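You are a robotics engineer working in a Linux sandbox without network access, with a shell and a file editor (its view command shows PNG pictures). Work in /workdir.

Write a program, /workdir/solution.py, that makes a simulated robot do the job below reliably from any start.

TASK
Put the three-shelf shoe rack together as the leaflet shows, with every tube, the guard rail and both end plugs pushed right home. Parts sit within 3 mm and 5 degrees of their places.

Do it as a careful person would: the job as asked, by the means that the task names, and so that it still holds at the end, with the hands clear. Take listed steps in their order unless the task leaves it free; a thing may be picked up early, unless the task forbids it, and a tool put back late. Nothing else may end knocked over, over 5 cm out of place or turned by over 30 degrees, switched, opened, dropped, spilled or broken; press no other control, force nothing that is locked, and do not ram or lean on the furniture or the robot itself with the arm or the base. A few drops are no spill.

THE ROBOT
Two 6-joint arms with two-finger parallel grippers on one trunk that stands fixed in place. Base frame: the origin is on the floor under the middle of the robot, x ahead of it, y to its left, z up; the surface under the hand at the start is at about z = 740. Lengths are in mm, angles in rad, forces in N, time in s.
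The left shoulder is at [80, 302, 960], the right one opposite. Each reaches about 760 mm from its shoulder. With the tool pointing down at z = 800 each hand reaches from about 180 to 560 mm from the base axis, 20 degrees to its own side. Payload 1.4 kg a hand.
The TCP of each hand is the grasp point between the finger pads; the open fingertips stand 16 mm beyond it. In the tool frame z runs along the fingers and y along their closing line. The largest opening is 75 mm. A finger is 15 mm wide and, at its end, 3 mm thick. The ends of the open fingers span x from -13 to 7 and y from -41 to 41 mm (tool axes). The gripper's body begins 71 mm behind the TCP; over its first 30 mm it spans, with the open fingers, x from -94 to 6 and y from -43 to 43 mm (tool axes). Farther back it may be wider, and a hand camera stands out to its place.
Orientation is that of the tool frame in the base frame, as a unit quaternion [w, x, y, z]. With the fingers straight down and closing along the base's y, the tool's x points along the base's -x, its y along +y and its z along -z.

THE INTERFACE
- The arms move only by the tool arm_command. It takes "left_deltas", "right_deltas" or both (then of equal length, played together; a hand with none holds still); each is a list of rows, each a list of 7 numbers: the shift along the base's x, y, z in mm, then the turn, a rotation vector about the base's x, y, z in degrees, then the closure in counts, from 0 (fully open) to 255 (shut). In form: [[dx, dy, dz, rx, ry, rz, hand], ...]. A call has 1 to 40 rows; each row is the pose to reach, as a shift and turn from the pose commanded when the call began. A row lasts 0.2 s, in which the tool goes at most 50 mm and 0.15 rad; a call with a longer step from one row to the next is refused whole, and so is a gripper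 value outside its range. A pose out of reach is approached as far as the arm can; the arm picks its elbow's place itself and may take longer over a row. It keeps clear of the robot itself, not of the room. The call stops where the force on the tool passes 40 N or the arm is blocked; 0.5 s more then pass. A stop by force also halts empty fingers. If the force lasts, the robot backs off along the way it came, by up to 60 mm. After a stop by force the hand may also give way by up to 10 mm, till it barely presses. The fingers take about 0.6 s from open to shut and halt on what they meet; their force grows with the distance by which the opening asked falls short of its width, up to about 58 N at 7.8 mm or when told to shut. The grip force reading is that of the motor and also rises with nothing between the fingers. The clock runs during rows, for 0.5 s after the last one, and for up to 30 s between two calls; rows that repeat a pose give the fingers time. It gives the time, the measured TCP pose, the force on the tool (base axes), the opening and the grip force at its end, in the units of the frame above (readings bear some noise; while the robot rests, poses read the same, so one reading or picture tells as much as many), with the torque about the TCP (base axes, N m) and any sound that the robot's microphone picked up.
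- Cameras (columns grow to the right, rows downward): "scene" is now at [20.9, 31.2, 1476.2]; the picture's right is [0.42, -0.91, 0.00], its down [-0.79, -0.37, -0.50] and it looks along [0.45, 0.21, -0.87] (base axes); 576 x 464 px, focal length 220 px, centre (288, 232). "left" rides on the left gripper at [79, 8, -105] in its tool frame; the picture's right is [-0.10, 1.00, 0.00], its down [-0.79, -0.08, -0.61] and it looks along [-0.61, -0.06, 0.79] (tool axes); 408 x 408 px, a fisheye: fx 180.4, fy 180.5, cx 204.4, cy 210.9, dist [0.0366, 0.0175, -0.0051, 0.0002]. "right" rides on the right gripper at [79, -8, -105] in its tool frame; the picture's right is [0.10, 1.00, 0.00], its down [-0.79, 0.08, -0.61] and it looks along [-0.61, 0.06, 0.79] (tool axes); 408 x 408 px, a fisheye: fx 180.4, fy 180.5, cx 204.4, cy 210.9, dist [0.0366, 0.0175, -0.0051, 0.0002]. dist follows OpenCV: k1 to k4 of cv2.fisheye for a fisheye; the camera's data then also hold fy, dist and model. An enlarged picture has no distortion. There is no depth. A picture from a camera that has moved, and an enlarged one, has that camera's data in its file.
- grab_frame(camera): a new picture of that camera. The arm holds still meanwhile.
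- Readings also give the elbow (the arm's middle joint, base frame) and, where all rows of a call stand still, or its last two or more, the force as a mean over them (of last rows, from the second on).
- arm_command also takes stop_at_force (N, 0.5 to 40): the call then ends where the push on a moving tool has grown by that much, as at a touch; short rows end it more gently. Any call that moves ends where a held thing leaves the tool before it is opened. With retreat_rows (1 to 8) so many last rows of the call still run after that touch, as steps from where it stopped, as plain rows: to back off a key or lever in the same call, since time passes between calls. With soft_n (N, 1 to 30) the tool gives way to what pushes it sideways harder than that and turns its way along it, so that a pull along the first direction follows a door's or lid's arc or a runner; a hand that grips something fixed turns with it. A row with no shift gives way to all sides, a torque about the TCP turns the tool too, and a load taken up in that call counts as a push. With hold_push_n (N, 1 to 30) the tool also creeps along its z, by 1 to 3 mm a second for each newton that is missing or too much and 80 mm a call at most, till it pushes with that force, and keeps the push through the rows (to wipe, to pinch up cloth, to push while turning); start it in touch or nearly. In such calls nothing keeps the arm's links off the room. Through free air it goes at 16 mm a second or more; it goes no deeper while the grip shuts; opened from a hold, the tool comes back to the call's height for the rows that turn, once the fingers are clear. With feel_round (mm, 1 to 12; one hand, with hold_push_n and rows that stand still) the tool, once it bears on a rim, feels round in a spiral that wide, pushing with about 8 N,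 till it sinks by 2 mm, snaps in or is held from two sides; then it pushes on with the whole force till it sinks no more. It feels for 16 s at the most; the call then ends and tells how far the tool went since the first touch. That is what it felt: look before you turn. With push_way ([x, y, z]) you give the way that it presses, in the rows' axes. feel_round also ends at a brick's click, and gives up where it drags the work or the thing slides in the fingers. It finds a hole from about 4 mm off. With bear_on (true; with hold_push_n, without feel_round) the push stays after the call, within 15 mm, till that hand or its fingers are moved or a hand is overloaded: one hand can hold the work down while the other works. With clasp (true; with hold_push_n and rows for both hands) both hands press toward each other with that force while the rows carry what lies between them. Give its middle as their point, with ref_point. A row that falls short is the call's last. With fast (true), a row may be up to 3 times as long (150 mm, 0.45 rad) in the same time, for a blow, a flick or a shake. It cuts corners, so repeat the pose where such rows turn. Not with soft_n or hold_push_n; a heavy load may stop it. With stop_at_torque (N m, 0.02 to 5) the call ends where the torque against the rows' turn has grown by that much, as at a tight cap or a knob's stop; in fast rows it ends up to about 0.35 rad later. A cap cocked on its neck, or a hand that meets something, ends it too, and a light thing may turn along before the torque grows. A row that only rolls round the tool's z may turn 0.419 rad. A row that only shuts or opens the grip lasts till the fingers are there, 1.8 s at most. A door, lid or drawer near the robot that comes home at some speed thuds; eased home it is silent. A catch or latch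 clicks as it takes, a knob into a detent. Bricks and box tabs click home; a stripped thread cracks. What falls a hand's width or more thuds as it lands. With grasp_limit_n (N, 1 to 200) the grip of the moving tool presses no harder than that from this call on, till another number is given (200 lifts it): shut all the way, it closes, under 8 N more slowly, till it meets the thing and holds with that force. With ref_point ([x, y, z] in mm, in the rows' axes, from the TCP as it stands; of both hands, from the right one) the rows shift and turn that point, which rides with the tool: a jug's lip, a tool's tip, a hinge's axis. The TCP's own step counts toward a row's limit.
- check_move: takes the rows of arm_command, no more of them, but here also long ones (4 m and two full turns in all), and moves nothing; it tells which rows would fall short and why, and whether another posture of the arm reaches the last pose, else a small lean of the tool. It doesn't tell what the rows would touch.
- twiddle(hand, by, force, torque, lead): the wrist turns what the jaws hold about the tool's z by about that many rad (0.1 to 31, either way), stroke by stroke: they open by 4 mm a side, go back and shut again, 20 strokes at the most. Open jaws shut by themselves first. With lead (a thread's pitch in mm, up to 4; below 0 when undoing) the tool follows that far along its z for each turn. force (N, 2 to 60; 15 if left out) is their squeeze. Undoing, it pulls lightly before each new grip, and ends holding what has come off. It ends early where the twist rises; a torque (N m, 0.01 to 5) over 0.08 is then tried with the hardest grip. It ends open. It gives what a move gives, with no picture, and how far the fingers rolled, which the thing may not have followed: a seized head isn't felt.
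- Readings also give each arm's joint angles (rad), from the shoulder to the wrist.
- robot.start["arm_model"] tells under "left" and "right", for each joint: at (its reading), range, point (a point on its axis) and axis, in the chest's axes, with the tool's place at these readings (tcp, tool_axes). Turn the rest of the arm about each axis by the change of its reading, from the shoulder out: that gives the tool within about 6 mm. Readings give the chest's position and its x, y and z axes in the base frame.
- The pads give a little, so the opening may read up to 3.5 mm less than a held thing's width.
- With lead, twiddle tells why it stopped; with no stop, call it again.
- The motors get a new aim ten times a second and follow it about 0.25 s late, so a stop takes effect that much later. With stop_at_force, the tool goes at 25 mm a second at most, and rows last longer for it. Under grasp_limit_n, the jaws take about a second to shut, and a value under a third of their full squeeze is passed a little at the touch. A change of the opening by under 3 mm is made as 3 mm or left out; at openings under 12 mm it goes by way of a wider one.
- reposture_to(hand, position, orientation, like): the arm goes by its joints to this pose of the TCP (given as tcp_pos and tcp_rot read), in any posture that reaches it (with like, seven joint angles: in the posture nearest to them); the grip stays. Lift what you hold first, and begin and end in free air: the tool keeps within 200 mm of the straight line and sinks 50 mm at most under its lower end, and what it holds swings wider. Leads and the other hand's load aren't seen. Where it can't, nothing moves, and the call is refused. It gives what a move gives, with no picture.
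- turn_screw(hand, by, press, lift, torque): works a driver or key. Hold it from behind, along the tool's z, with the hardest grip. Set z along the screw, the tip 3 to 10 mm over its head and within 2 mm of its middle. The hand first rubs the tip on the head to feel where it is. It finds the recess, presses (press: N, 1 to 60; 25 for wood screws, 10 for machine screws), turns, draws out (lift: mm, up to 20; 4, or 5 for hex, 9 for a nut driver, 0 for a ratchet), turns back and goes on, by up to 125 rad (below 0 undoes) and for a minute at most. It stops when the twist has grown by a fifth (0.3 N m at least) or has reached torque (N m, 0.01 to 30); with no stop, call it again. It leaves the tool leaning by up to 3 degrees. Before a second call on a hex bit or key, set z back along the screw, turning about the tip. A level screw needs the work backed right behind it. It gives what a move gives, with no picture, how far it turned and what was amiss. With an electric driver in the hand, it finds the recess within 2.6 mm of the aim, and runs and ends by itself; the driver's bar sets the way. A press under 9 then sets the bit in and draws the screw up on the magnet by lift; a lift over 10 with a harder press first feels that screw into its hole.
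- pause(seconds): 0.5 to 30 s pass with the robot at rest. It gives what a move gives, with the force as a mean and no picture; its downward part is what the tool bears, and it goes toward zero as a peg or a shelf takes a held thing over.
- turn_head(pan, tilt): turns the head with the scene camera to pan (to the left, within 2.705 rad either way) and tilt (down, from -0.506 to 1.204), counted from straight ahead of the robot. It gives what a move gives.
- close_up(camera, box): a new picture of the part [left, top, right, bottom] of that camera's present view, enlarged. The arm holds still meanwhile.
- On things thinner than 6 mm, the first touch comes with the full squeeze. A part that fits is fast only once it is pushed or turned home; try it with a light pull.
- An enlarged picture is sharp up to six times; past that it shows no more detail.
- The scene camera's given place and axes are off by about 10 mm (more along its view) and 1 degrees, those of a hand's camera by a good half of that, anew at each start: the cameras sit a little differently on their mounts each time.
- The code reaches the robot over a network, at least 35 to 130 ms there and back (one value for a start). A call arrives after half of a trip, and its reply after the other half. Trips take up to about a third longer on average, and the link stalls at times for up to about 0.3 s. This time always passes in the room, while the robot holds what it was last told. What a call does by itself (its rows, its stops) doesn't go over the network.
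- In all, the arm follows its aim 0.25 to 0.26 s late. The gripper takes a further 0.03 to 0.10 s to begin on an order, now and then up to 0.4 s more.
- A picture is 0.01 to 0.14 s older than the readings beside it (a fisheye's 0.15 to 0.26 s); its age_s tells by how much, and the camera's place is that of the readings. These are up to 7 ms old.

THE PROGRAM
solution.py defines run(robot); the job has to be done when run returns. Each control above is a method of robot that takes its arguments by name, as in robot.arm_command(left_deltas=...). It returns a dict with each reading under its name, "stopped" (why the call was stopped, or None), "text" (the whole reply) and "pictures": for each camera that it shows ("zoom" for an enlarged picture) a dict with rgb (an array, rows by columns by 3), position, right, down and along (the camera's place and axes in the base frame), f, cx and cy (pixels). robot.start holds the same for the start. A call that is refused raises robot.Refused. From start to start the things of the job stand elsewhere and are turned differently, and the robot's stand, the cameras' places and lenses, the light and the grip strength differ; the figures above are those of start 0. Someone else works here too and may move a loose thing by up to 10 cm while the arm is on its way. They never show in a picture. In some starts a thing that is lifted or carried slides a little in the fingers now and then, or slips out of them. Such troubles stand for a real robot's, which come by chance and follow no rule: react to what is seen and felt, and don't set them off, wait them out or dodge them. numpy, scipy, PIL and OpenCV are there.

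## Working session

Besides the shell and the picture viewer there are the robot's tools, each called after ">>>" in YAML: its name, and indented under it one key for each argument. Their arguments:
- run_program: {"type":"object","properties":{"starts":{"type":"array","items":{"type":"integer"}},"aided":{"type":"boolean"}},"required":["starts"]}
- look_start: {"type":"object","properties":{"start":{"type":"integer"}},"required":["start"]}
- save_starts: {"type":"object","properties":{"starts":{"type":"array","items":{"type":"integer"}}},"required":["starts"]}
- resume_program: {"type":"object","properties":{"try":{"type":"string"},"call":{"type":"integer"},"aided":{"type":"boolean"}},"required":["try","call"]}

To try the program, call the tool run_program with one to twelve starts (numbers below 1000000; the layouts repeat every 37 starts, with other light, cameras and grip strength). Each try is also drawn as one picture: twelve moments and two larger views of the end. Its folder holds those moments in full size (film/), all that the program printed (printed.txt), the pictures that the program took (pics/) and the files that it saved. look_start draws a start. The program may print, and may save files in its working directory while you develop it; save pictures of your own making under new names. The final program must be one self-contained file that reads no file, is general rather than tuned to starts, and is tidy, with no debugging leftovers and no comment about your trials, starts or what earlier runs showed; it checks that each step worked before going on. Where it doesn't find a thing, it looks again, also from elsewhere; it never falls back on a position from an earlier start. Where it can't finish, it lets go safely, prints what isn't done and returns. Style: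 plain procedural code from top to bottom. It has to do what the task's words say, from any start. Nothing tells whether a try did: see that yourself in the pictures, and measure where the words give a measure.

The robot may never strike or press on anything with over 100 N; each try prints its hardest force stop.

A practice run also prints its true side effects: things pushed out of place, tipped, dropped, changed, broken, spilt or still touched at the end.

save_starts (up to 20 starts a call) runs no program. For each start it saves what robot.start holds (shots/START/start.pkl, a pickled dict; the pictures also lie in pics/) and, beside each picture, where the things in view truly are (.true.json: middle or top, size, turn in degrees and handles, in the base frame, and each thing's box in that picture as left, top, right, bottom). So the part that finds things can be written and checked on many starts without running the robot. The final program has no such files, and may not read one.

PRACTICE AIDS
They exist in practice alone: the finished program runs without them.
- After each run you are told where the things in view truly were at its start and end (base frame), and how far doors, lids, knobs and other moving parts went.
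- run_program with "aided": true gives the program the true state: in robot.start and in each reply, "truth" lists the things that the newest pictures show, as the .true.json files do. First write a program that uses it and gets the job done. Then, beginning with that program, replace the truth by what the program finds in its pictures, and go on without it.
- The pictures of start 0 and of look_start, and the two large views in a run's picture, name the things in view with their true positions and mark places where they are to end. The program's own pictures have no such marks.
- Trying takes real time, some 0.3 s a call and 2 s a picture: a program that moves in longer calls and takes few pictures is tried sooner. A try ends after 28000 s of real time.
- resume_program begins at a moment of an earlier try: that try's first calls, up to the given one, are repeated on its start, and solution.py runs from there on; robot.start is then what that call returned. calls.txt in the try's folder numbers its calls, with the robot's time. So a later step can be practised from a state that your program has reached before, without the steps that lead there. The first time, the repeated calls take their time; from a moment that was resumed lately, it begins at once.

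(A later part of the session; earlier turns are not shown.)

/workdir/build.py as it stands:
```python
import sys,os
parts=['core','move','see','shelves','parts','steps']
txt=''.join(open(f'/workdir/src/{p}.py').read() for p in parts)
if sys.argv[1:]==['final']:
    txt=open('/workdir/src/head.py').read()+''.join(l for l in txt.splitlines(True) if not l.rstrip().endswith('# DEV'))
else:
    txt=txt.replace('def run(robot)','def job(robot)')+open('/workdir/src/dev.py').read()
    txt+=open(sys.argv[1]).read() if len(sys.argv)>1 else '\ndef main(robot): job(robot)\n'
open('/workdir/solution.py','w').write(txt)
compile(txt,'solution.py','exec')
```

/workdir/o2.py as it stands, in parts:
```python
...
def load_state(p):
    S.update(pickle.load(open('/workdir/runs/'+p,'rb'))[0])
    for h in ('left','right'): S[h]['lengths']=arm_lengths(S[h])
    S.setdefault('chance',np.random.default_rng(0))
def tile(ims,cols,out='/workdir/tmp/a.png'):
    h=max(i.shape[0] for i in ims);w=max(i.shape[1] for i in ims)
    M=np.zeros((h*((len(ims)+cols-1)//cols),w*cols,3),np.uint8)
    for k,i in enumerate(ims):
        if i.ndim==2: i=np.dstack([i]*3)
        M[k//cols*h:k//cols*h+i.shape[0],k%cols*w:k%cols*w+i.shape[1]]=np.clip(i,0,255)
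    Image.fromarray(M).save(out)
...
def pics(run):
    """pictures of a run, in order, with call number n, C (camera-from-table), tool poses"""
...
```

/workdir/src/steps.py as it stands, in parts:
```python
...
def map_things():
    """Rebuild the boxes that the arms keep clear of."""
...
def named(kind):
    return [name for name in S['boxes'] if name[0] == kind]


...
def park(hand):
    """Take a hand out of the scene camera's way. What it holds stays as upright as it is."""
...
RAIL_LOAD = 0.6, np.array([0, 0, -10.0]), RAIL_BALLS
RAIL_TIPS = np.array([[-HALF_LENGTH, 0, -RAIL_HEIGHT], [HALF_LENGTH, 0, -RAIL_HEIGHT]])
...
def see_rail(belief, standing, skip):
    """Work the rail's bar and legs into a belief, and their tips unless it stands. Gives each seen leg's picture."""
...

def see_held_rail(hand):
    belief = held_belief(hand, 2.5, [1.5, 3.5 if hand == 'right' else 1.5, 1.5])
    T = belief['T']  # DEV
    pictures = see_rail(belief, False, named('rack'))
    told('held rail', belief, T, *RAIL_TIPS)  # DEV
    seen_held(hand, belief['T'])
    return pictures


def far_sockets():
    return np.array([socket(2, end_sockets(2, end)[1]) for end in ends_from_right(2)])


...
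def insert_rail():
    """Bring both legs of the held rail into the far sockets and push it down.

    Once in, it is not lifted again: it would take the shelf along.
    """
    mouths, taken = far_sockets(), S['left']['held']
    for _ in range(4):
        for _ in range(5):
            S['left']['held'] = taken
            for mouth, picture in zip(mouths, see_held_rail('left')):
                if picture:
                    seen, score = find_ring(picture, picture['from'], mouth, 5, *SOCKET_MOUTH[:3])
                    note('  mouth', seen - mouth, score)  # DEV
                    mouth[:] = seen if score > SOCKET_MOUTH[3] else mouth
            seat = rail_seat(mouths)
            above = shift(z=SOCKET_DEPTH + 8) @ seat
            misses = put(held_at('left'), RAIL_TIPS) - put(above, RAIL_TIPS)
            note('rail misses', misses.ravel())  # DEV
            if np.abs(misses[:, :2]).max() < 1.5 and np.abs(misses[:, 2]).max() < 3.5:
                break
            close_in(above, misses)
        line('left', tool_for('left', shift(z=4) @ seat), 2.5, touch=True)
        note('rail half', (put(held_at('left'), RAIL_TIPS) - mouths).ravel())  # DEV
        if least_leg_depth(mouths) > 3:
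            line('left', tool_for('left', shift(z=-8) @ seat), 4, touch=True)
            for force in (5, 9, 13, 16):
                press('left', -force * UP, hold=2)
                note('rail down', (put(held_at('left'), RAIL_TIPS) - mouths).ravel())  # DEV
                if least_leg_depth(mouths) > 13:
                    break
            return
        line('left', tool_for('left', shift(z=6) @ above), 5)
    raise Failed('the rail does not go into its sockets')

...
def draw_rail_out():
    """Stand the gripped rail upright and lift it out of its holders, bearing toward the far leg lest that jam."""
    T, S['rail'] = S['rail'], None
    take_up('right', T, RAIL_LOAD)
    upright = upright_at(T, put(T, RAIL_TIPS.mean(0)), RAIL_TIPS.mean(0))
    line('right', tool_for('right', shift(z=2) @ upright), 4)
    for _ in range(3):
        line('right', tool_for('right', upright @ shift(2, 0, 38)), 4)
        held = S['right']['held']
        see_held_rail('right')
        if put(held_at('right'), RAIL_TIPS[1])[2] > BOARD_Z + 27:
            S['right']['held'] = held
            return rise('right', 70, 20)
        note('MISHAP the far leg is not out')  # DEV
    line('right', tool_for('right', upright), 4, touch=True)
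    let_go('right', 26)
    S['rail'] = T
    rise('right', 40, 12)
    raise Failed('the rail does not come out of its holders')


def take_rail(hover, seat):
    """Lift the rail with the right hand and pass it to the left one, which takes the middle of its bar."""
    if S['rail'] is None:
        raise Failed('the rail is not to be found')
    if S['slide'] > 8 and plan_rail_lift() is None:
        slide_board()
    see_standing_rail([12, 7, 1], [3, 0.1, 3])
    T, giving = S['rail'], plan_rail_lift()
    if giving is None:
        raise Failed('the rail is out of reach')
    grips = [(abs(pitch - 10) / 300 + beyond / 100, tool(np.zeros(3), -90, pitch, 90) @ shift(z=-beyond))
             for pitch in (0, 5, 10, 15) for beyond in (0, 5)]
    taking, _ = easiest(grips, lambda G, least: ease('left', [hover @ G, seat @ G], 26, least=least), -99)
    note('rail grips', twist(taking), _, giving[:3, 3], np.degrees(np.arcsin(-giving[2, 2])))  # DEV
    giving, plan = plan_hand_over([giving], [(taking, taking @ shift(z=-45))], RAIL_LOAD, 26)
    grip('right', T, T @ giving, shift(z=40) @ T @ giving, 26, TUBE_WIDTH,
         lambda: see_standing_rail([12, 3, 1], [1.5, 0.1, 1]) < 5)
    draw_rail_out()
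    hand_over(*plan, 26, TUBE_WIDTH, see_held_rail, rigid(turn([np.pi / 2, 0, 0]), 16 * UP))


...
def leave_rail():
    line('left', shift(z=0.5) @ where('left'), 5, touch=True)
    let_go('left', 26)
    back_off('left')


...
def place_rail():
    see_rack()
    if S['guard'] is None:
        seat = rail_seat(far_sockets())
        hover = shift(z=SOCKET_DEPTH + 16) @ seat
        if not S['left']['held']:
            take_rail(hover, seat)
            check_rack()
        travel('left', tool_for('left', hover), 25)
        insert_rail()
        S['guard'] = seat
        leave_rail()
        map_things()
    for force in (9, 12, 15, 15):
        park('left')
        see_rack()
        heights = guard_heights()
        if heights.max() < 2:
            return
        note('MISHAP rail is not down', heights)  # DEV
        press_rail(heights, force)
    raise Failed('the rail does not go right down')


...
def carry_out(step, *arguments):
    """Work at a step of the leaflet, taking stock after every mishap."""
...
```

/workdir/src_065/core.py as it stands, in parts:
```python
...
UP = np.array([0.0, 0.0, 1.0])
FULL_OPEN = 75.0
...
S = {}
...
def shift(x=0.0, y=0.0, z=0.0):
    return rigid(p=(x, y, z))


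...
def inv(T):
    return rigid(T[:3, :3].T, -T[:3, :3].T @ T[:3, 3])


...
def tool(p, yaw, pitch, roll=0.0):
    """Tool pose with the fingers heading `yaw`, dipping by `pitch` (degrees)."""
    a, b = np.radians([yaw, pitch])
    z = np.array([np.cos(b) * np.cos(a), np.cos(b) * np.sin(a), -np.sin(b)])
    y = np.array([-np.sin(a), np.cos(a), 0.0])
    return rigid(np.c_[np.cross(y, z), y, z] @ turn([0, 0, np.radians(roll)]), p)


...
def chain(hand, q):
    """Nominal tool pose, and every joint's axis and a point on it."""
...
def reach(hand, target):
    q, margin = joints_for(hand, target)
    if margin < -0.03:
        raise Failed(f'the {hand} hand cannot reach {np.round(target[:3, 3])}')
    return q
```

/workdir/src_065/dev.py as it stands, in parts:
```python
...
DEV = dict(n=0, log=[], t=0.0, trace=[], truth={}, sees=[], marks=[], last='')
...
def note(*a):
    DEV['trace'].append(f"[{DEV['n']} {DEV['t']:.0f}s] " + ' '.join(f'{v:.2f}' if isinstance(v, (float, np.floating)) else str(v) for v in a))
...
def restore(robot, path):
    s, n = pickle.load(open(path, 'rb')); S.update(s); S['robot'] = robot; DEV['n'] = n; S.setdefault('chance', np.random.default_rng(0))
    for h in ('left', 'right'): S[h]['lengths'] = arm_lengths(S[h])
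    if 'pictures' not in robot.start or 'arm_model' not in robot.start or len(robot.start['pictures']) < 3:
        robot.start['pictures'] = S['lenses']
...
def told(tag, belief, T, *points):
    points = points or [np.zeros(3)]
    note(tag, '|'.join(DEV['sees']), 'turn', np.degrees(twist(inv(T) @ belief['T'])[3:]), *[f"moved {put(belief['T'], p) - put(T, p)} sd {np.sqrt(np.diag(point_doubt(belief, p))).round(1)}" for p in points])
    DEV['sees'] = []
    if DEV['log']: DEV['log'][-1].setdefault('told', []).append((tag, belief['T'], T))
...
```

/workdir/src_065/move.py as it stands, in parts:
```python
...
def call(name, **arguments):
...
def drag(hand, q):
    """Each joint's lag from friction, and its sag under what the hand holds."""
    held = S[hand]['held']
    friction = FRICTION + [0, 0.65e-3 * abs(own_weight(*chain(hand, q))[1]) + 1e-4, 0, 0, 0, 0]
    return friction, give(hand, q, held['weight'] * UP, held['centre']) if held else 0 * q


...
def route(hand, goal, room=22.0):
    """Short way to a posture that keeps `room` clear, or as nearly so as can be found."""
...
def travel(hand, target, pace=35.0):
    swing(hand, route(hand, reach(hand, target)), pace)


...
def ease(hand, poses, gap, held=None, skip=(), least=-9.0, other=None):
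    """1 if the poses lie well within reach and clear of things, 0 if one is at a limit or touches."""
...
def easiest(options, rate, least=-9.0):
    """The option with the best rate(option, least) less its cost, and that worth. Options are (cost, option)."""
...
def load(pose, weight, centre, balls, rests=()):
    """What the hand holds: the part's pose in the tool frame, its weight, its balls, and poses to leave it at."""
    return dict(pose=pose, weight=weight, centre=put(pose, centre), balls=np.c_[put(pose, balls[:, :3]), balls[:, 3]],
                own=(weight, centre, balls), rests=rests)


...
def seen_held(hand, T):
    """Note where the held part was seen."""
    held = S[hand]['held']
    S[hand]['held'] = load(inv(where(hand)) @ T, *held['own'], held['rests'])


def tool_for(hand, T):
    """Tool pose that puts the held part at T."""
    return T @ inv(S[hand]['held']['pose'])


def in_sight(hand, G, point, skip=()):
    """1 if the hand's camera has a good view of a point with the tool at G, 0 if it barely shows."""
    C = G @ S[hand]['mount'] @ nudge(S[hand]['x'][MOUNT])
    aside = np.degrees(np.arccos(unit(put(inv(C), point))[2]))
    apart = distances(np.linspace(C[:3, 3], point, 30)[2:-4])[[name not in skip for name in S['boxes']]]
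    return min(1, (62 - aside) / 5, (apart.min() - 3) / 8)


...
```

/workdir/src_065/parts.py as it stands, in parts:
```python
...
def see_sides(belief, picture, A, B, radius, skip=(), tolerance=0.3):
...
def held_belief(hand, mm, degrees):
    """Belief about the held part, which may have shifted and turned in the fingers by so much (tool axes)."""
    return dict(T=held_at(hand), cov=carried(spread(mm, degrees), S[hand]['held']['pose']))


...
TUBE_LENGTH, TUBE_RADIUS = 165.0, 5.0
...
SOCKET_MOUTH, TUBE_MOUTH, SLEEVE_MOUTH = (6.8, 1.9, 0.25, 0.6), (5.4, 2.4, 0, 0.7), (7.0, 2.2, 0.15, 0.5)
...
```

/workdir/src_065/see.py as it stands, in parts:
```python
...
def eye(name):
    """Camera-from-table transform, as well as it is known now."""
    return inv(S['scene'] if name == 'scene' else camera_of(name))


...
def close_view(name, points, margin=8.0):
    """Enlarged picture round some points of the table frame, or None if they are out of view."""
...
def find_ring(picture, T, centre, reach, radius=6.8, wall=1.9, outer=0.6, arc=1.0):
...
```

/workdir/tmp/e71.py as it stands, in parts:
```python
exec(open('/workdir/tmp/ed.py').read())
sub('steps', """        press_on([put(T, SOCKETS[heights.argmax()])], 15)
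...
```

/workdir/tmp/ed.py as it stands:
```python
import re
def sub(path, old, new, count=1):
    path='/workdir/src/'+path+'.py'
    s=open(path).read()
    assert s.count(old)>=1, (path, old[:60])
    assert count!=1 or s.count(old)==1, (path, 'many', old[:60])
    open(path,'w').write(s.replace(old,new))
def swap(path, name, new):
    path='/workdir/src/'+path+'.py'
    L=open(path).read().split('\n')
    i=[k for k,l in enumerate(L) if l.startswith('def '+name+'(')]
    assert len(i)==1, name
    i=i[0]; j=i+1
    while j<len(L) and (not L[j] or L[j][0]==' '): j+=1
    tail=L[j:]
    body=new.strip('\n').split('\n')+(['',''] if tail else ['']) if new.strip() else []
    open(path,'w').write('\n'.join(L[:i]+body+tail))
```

```bash
cd /workdir && cat > tmp/e72.py <<'E'
exec(open('/workdir/tmp/ed.py').read())
swap('steps', 'see_held_rail', '''def see_offered_rail(hand):
    belief = held_belief(hand, 2.5, [1.5, 3.5, 1.5])
    T = belief['T']  # DEV
    see_rail(belief, False, named('rack'))
    told('held rail', belief, T, *RAIL_TIPS)  # DEV
    seen_held(hand, belief['T'])


def watch_from_right(point):
    """Bring the right hand's camera to where it looks down on a point of the rack from the right."""
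    options = [(abs(heading - 65) / 100 + abs(yaw + 15) / 300,
                tool(point - 330 * tool(point, heading, 30)[:3, 2], heading + yaw, -5, -90)
                @ shift(*-S['right']['mount'][:3, 3])) for heading in (45, 55, 65) for yaw in (-30, -15, 0)]

    def rate(G, least):
        return min(ease('right', [G], S['right']['gap'], least=least), in_sight('right', G, point, named('rack')))

    G, _ = easiest(options, rate, -99)
    note('watch', G[:3, 3], G[:3, 2], _)  # DEV
    travel('right', G)


def see_rail_over(mouths):
    """Measure the held rail against its sockets, and bring their places up to date.

    The scene camera hardly tells how far off the right leg is, so the right hand's camera sees it from the side.
    """
    belief, skip = held_belief('left', 4, 1.5), named('rack')
    T = belief['T']  # DEV
    for mouth, picture in zip(mouths, see_rail(belief, False, skip)):
        if picture:
            seen, score = find_ring(picture, picture['from'], mouth, 5, *SOCKET_MOUTH[:3])
            note('  mouth', seen - mouth, score)  # DEV
            mouth[:] = seen if score > SOCKET_MOUTH[3] else mouth
    told('held rail', belief, T, *RAIL_TIPS)  # DEV
    T = belief['T']  # DEV
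    side = close_view('right', [mouths[0], mouths[0] + 55 * UP], 30)
    seen, score = find_ring(side, side['from'], mouths[0], 20, *SOCKET_MOUTH[:3]) if side else (None, 0)
    note('  side mouth', seen - mouths[0], score)  # DEV
    if score > SOCKET_MOUTH[3]:
        side['from'] = side['from'] @ shift(*seen - mouths[0])
        belief['cov'] = 3 * belief['cov']
        see_sides(belief, side, RAIL_TIPS[0] + 40 * UP, RAIL_TIPS[0] + 2 * UP, TUBE_RADIUS, skip)
        told('side', belief, T, *RAIL_TIPS)  # DEV
    seen_held('left', belief['T'])
''')
sub('steps', """            for mouth, picture in zip(mouths, see_held_rail('left')):
                if picture:
                    seen, score = find_ring(picture, picture['from'], mouth, 5, *SOCKET_MOUTH[:3])
                    note('  mouth', seen - mouth, score)  # DEV
                    mouth[:] = seen if score > SOCKET_MOUTH[3] else mouth
""", """            see_rail_over(mouths)
""")
sub('steps', "see_held_rail('right')", "see_offered_rail('right')")
sub('steps', "TUBE_WIDTH, see_held_rail,", "TUBE_WIDTH, see_offered_rail,")
sub('steps', "for force in (5, 9, 13, 16):", "for force in (5, 9, 13):")
sub('steps', """        travel('left', tool_for('left', hover), 25)
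        insert_rail()
        S['guard'] = seat
        leave_rail()
        map_things()
""", """        travel('left', tool_for('left', hover), 25)
        watch_from_right(far_sockets()[0])
        insert_rail()
        S['guard'] = seat
        leave_rail()
        map_things()
        park('right')
""")
E
python3 tmp/e72.py; grep -n "def clear_hands" -A22 src/steps.py
cat > exp_r4.py <<'E'
def rail_truth(tag):
    call('close_up', camera='scene', box=[0, 0, 576, 464])
    T = DEV['truth']; T = T['things'] if isinstance(T, dict) else T
    for t in T:
        if 'rail' in t['name'] or ('shelf' in t['name'] and t['centre'][2] > 1050): note('   TRUE', tag, {k: v for k, v in t.items() if k not in ('box',)})
def main(robot):
    restore(robot, '/workdir/runs/067_start419/top_shelf.pkl')
    DEV['reply'] = robot.start
    call('pause', seconds=0.5)
    for h in ('left', 'right'):
        S[h]['command'] = chain(h, S[h]['q'])[0]
    S['left']['closure'] = 255
    S['right']['closure'] = int(round(255 * (1 - S['right']['gap'] / FULL_OPEN)))
    S['rail'] = None
    S['left']['held'] = load(inv(tool(np.zeros(3), -90, 10, 90)), *RAIL_LOAD, [np.eye(4)])
    S['left']['command'] = chain('left', S['left']['q'] + drag('left', S['left']['q'])[1])[0]
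    map_things()
    rail_truth('start')
    carry_out(place_rail)
    rail_truth('end')
E
python3 build.py exp_r4.py
```

```text
1478:def clear_hands():
1479-    """Take both hands out of the way, opening an empty one that is close to something."""
1480-    for hand in ('right', 'left'):
1481-        arm = S[hand]
1482-        if hand == 'right' and arm['held']:
1483-            put_down(hand)
1484-        if not arm['held'] and clearance(hand, arm['q'], arm['gap']) < 25 or not arm['held'] and arm['closure'] == 255:
1485-            fingers(hand, 30)
1486-            back_off(hand, 50)
1487-        park(hand)
1488-
1489-
1490-def find_loose_shelves():
1491-    """Look for the shelves that are neither in the rack nor in a hand."""
1492-    count = 3 - len(S['rack']) - in_hand(SHELF_LOAD)
1493-    if count:
1494-        guesses = [T for T in search_print(whole_view('scene'), RIM_Z) if off_rack(T[:3, 3])]
1495-        found = [see_shelf_on(T, RIM_Z, rough=True) for T in guesses[:count]]
1496-        S['loose'] = sorted((levelled(T) for T in found if T is not None), key=lambda T: -T[1, 3])
1497-
1498-
1499-def take_stock():
1500-    """After a mishap, look anew where everything is."""
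```

>>> resume_program:
  try: "066_start419"
  call: 543
  aided: true

```text
start 419: the program ran to its end; ended at 1068 s after 29 calls; force stops 0; side effects: none; picture: runs/071_start419/film.png
truly, at the start (base frame, mm): printed rack shelf middle [664.0, 364.0, 759.0], turned -88.0 degrees; printed rack shelf middle [555.0, 771.0, 759.0], turned 2.0 degrees; printed rack shelf middle [536.0, -66.0, 759.0], turned -1.0 degrees; upright rack tube middle [411.0, 291.0, 833.0], turned -91.0 degrees; upright rack tube middle [410.0, 240.0, 833.0], turned -91.0 degrees; upright rack tube middle [409.0, 188.0, 833.0], turned -91.0 degrees; upright rack tube middle [408.0, 135.0, 833.0], turned -91.0 degrees; upright rack tube middle [467.0, 290.0, 833.0], turned -91.0 degrees; upright rack tube middle [466.0, 238.0, 833.0], turned -91.0 degrees; upright rack tube middle [465.0, 186.0, 833.0], turned -91.0 degrees; upright rack tube middle [464.0, 134.0, 833.0], turned -91.0 degrees; stiff rack panel middle [365.0, 463.0, 812.0], turned -91.0 degrees; stiff rack panel middle [402.0, 462.0, 812.0], turned -91.0 degrees; stiff rack panel middle [439.0, 461.0, 812.0], turned -91.0 degrees; stiff rack panel middle [476.0, 461.0, 812.0], turned -91.0 degrees; rack end plug middle [361.0, 258.0, 766.0], turned -91.0 degrees
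truly, at the end (base frame, mm): printed rack shelf middle [617.0, 299.0, 759.0], turned -91.0 degrees; printed rack shelf middle [617.0, 298.0, 926.0], turned -91.0 degrees; printed rack shelf middle [617.0, 298.0, 1093.0], turned -91.0 degrees; stiff rack panel middle [619.0, 511.0, 839.0], turned 179.0 degrees; stiff rack panel middle [619.0, 510.0, 1006.0], turned 179.0 degrees; stiff rack panel middle [614.0, 87.0, 1006.0], turned 180.0 degrees; stiff rack panel middle [615.0, 88.0, 839.0], turned 179.0 degrees; rack end plug middle [359.0, 178.0, 766.0], turned -91.0 degrees; bent guard rail middle [731.0, 296.0, 1134.0], turned -91.0 degrees; small red t-shirt middle [521.0, -315.0, 776.0], its own corners (two of the hem, then the upper outer ends) [[525.0, -394.0, 745.0], [517.0, -322.0, 745.0], [619.0, -266.0, 745.0], [444.0, -370.0, 745.0]], the middle of its top edge [544.0, -231.0, 749.0], 20% lying open
```

```bash
cd /workdir && cut -c1-330 runs/071_start419/trace.txt; cat > tmp/k4.py <<'E'
exec(open('/workdir/o2.py').read())
P=[p for p in pics(sys.argv[1]) if p['eye']=='right'][-3:]
ims=[cv2.resize(p['rgb'],(560,560),interpolation=cv2.INTER_CUBIC) for p in P]
tile(ims,3)
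E
python3 tmp/k4.py 071_start419
```

```text
[493 1023s]    TRUE start {'name': 'printed rack shelf', 'centre': [617.0, 299.0, 1093.0], 'size': [440.0, 244.0, 38.0], 'yaw': -91.0, 'tilt': 0, 'foot_top_z': [1074.0, 1112.0]}
[493 1023s]    TRUE start {'name': 'bent guard rail', 'centre': [728.0, 296.0, 1162.0], 'size': [436.0, 10.0, 82.0], 'yaw': -91.0, 'tilt': 1, 'foot_top_z': [1119.0, 1205.0]}
[494 1023s] see_shelf 36 [ 602.44  301.81 1111.99   -0.      0.    -90.34]
[495 1026s]   missed by left [ 0.95  0.02 -4.44] [ 0.05  0.69 -0.21]
[495 1026s] watch [ 601.44  -38.48 1277.88] [0.64 0.76 0.09] 1.00
[498 1032s]   mouth [-0.87  0.37  0.  ] 0.77
[498 1032s]   mouth [-2.5  -1.67  0.  ] 0.81
[498 1032s] held rail scene sides 2.3 s2|scene sides 2.3 s3|scene end 3.2 s0|scene sides 2.7 s2|scene sides 2.0 s1|scene end 1.5 s1 turn [-0.25 -0.31  1.4 ] moved [ 6.55  2.44 -4.65] sd [0.3 2.8 1.3] moved [-3.78  2.4  -2.26] sd [0.3 0.5 0.3]
[499 1032s]   side mouth [7.6  0.24 0.  ] 0.67
[499 1032s] side right sides 1.6 s6 turn [ 0.11  0.56 -1.32] moved [-10.86  -1.15   4.66] sd [0.3 0.3 0.4] moved [-1.15 -1.11  0.43] sd [0.3 0.7 0.4]
[499 1032s] rail misses [-4.15  1.99  3.84 -1.62  1.98  2.1 ]
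[502 1034s]   mouth [ 0.08 -0.01  0.  ] 0.75
[502 1034s]   mouth [-0.06  0.1   0.  ] 0.80
[502 1034s] held rail scene sides 2.3 s2|scene sides 2.3 s3|scene end 3.3 s0|scene sides 2.7 s1|scene sides 2.1 s1|scene end 3.3 s0 turn [ 0.12 -0.12  1.04] moved [ 2.73  2.95 -2.87] sd [0.3 2.7 1.3] moved [-4.95  2.88 -1.92] sd [0.3 0.5 0.3]
[503 1034s]   side mouth [7.44 0.12 0.  ] 0.66
[503 1034s] side right sides 1.8 s3 turn [ 0.08  0.37 -0.85] moved [-6.88 -0.69  3.04] sd [0.3 0.3 0.3] moved [-0.62 -0.62  0.22] sd [0.3 0.7 0.4]
[503 1034s] rail misses [-0.91  2.82  1.1  -2.42  2.82  1.07]
[506 1037s]   mouth [-0.08 -0.08  0.  ] 0.74
[506 1037s]   mouth [-0.24  0.08  0.  ] 0.80
[506 1037s] held rail scene sides 2.6 s2|scene sides 2.2 s10|scene end 3.2 s1|scene sides 2.7 s4|scene sides 1.9 s15|scene end 3.3 s0 turn [ 0.14 -0.09  1.03] moved [ 2.33  2.65 -3.22] sd [0.3 2.8 1.4] moved [-5.25  2.6  -2.57] sd [0.3 0.5 0.3]
[507 1037s]   side mouth [ 7.7  -0.17  0.  ] 0.65
[507 1037s] side right sides 1.7 s5 turn [ 0.29  0.37 -0.79] moved [-6.49 -0.63  2.85] sd [0.3 0.3 0.4] moved [-0.64 -0.57  0.11] sd [0.3 0.7 0.5]
[507 1037s] rail misses [ 0.61 -0.48  0.3  -0.71 -0.48  0.09]
[508 1040s] rail half [-0.58 -2.07 -6.17  2.43 -0.31 -6.91]
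[510 1046s] rail down [ -0.44  -2.14 -18.16   2.49  -0.37 -19.54]
[517 1067s] see_shelf 50 [ 602.04  299.59 1111.99   -0.     -0.    -90.26]
[518 1067s] guard scene sides 2.7 s1 turn [-0.    0.05  0.  ] moved [ 0.    0.   -1.27] sd [0.1 0.6 0.4]
[519 1067s] guard scene sides 2.7 s2 turn [-0.    0.12 -0.  ] moved [ 0.   -0.   -1.84] sd [0.1 0.6 0.4]
[520 1067s]    TRUE end {'name': 'printed rack shelf', 'centre': [617.0, 298.0, 1093.0], 'size': [440.0, 244.0, 38.0], 'yaw': -91.0, 'tilt': 0, 'foot_top_z': [1074.0, 1112.0]}
[520 1067s]    TRUE end {'name': 'bent guard rail', 'centre': [731.0, 296.0, 1134.0], 'size': [436.0, 10.0, 82.0], 'yaw': -91.0, 'tilt': 0, 'foot_top_z': [1094.0, 1175.0]}
```

View /workdir/tmp/a.png

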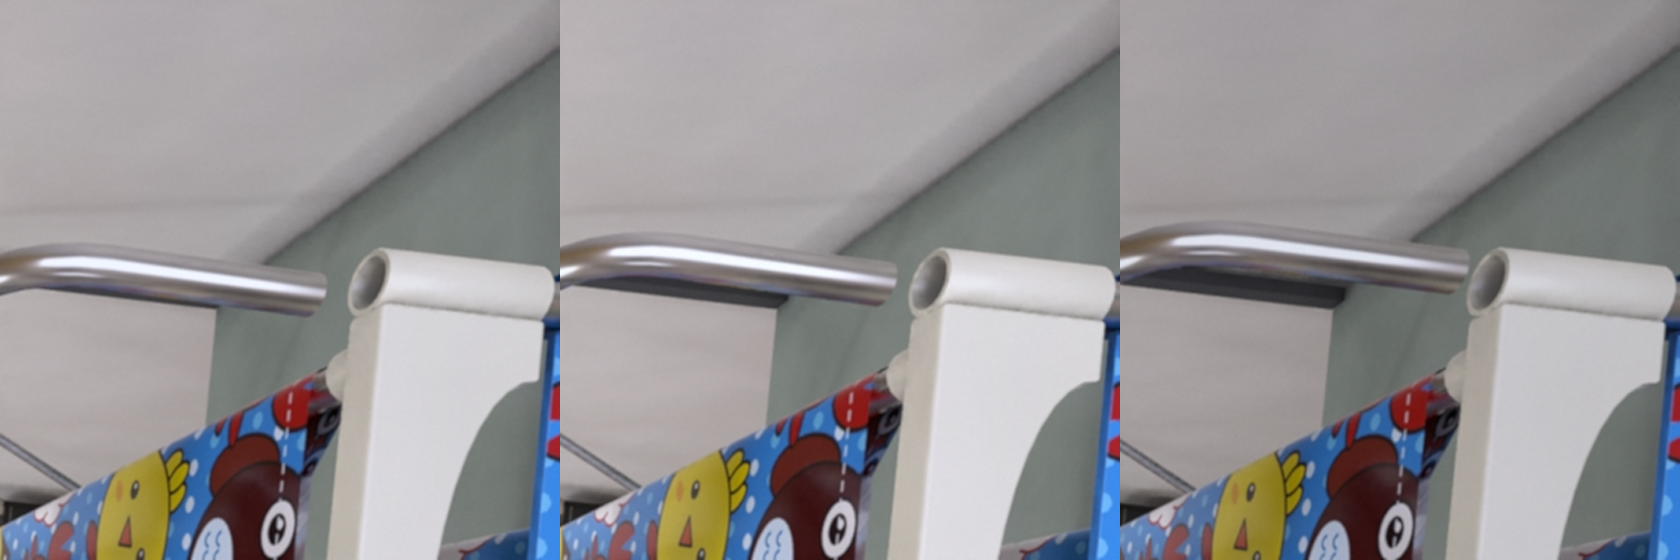

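```bash
cd /workdir && cat > tmp/e73.py <<'E'
exec(open('/workdir/tmp/ed.py').read())
sub('steps', "tool(point, heading, 30)[:3, 2]", "tool(point, heading, 34)[:3, 2]")
sub('steps', """    if score > SOCKET_MOUTH[3]:
        side['from']""", """    if score > 0.45:
        side['from']""")
E
python3 tmp/e73.py; cat > tmp/k7.py <<'E'
exec(open('/workdir/o2.py').read())
def travel(hand, G):
    q=reach(hand,G); r=route(hand,q); print('   legs',len(r), q.round(2))
for run in sys.argv[1:]:
    load_state(run+'/top_shelf.pkl')
    watch_from_right(far_sockets()[0]); print(run, DEV['trace'][-1])
E
python3 tmp/k7.py 067_start419 067_start405 065_start397 065_start388 065_start395 065_start386; python3 build.py; cp -r src src_072
```

```text
   legs 1 [ 0.39  0.48  1.   -0.01  1.13 -1.54]
067_start419 [0 0s] watch [ 610.66  -31.77 1297.41] [0.64 0.76 0.09] 1.00
   legs 1 [ 0.5   0.02  1.57 -0.17  1.19 -1.55]
067_start405 [0 0s] watch [ 524.29  -29.03 1298.24] [0.64 0.76 0.09] 1.00
   legs 1 [ 0.39  0.55  0.89 -0.02  1.06 -1.52]
065_start397 [0 0s] watch [ 643.65  -24.43 1298.37] [0.64 0.76 0.09] 1.00
   legs 1 [ 0.45  0.23  1.34 -0.14  1.15 -1.49]
065_start388 [0 0s] watch [ 574.91  -31.18 1297.61] [0.64 0.76 0.09] 1.00
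   legs 1 [ 0.39  0.5   0.98 -0.    1.07 -1.52]
065_start395 [0 0s] watch [ 616.83  -37.21 1297.03] [0.64 0.76 0.09] 1.00
   legs 1 [ 0.45  0.23  1.35 -0.12  1.16 -1.58]
065_start386 [0 0s] watch [ 554.16  -27.86 1298.57] [0.64 0.76 0.09] 1.00
```

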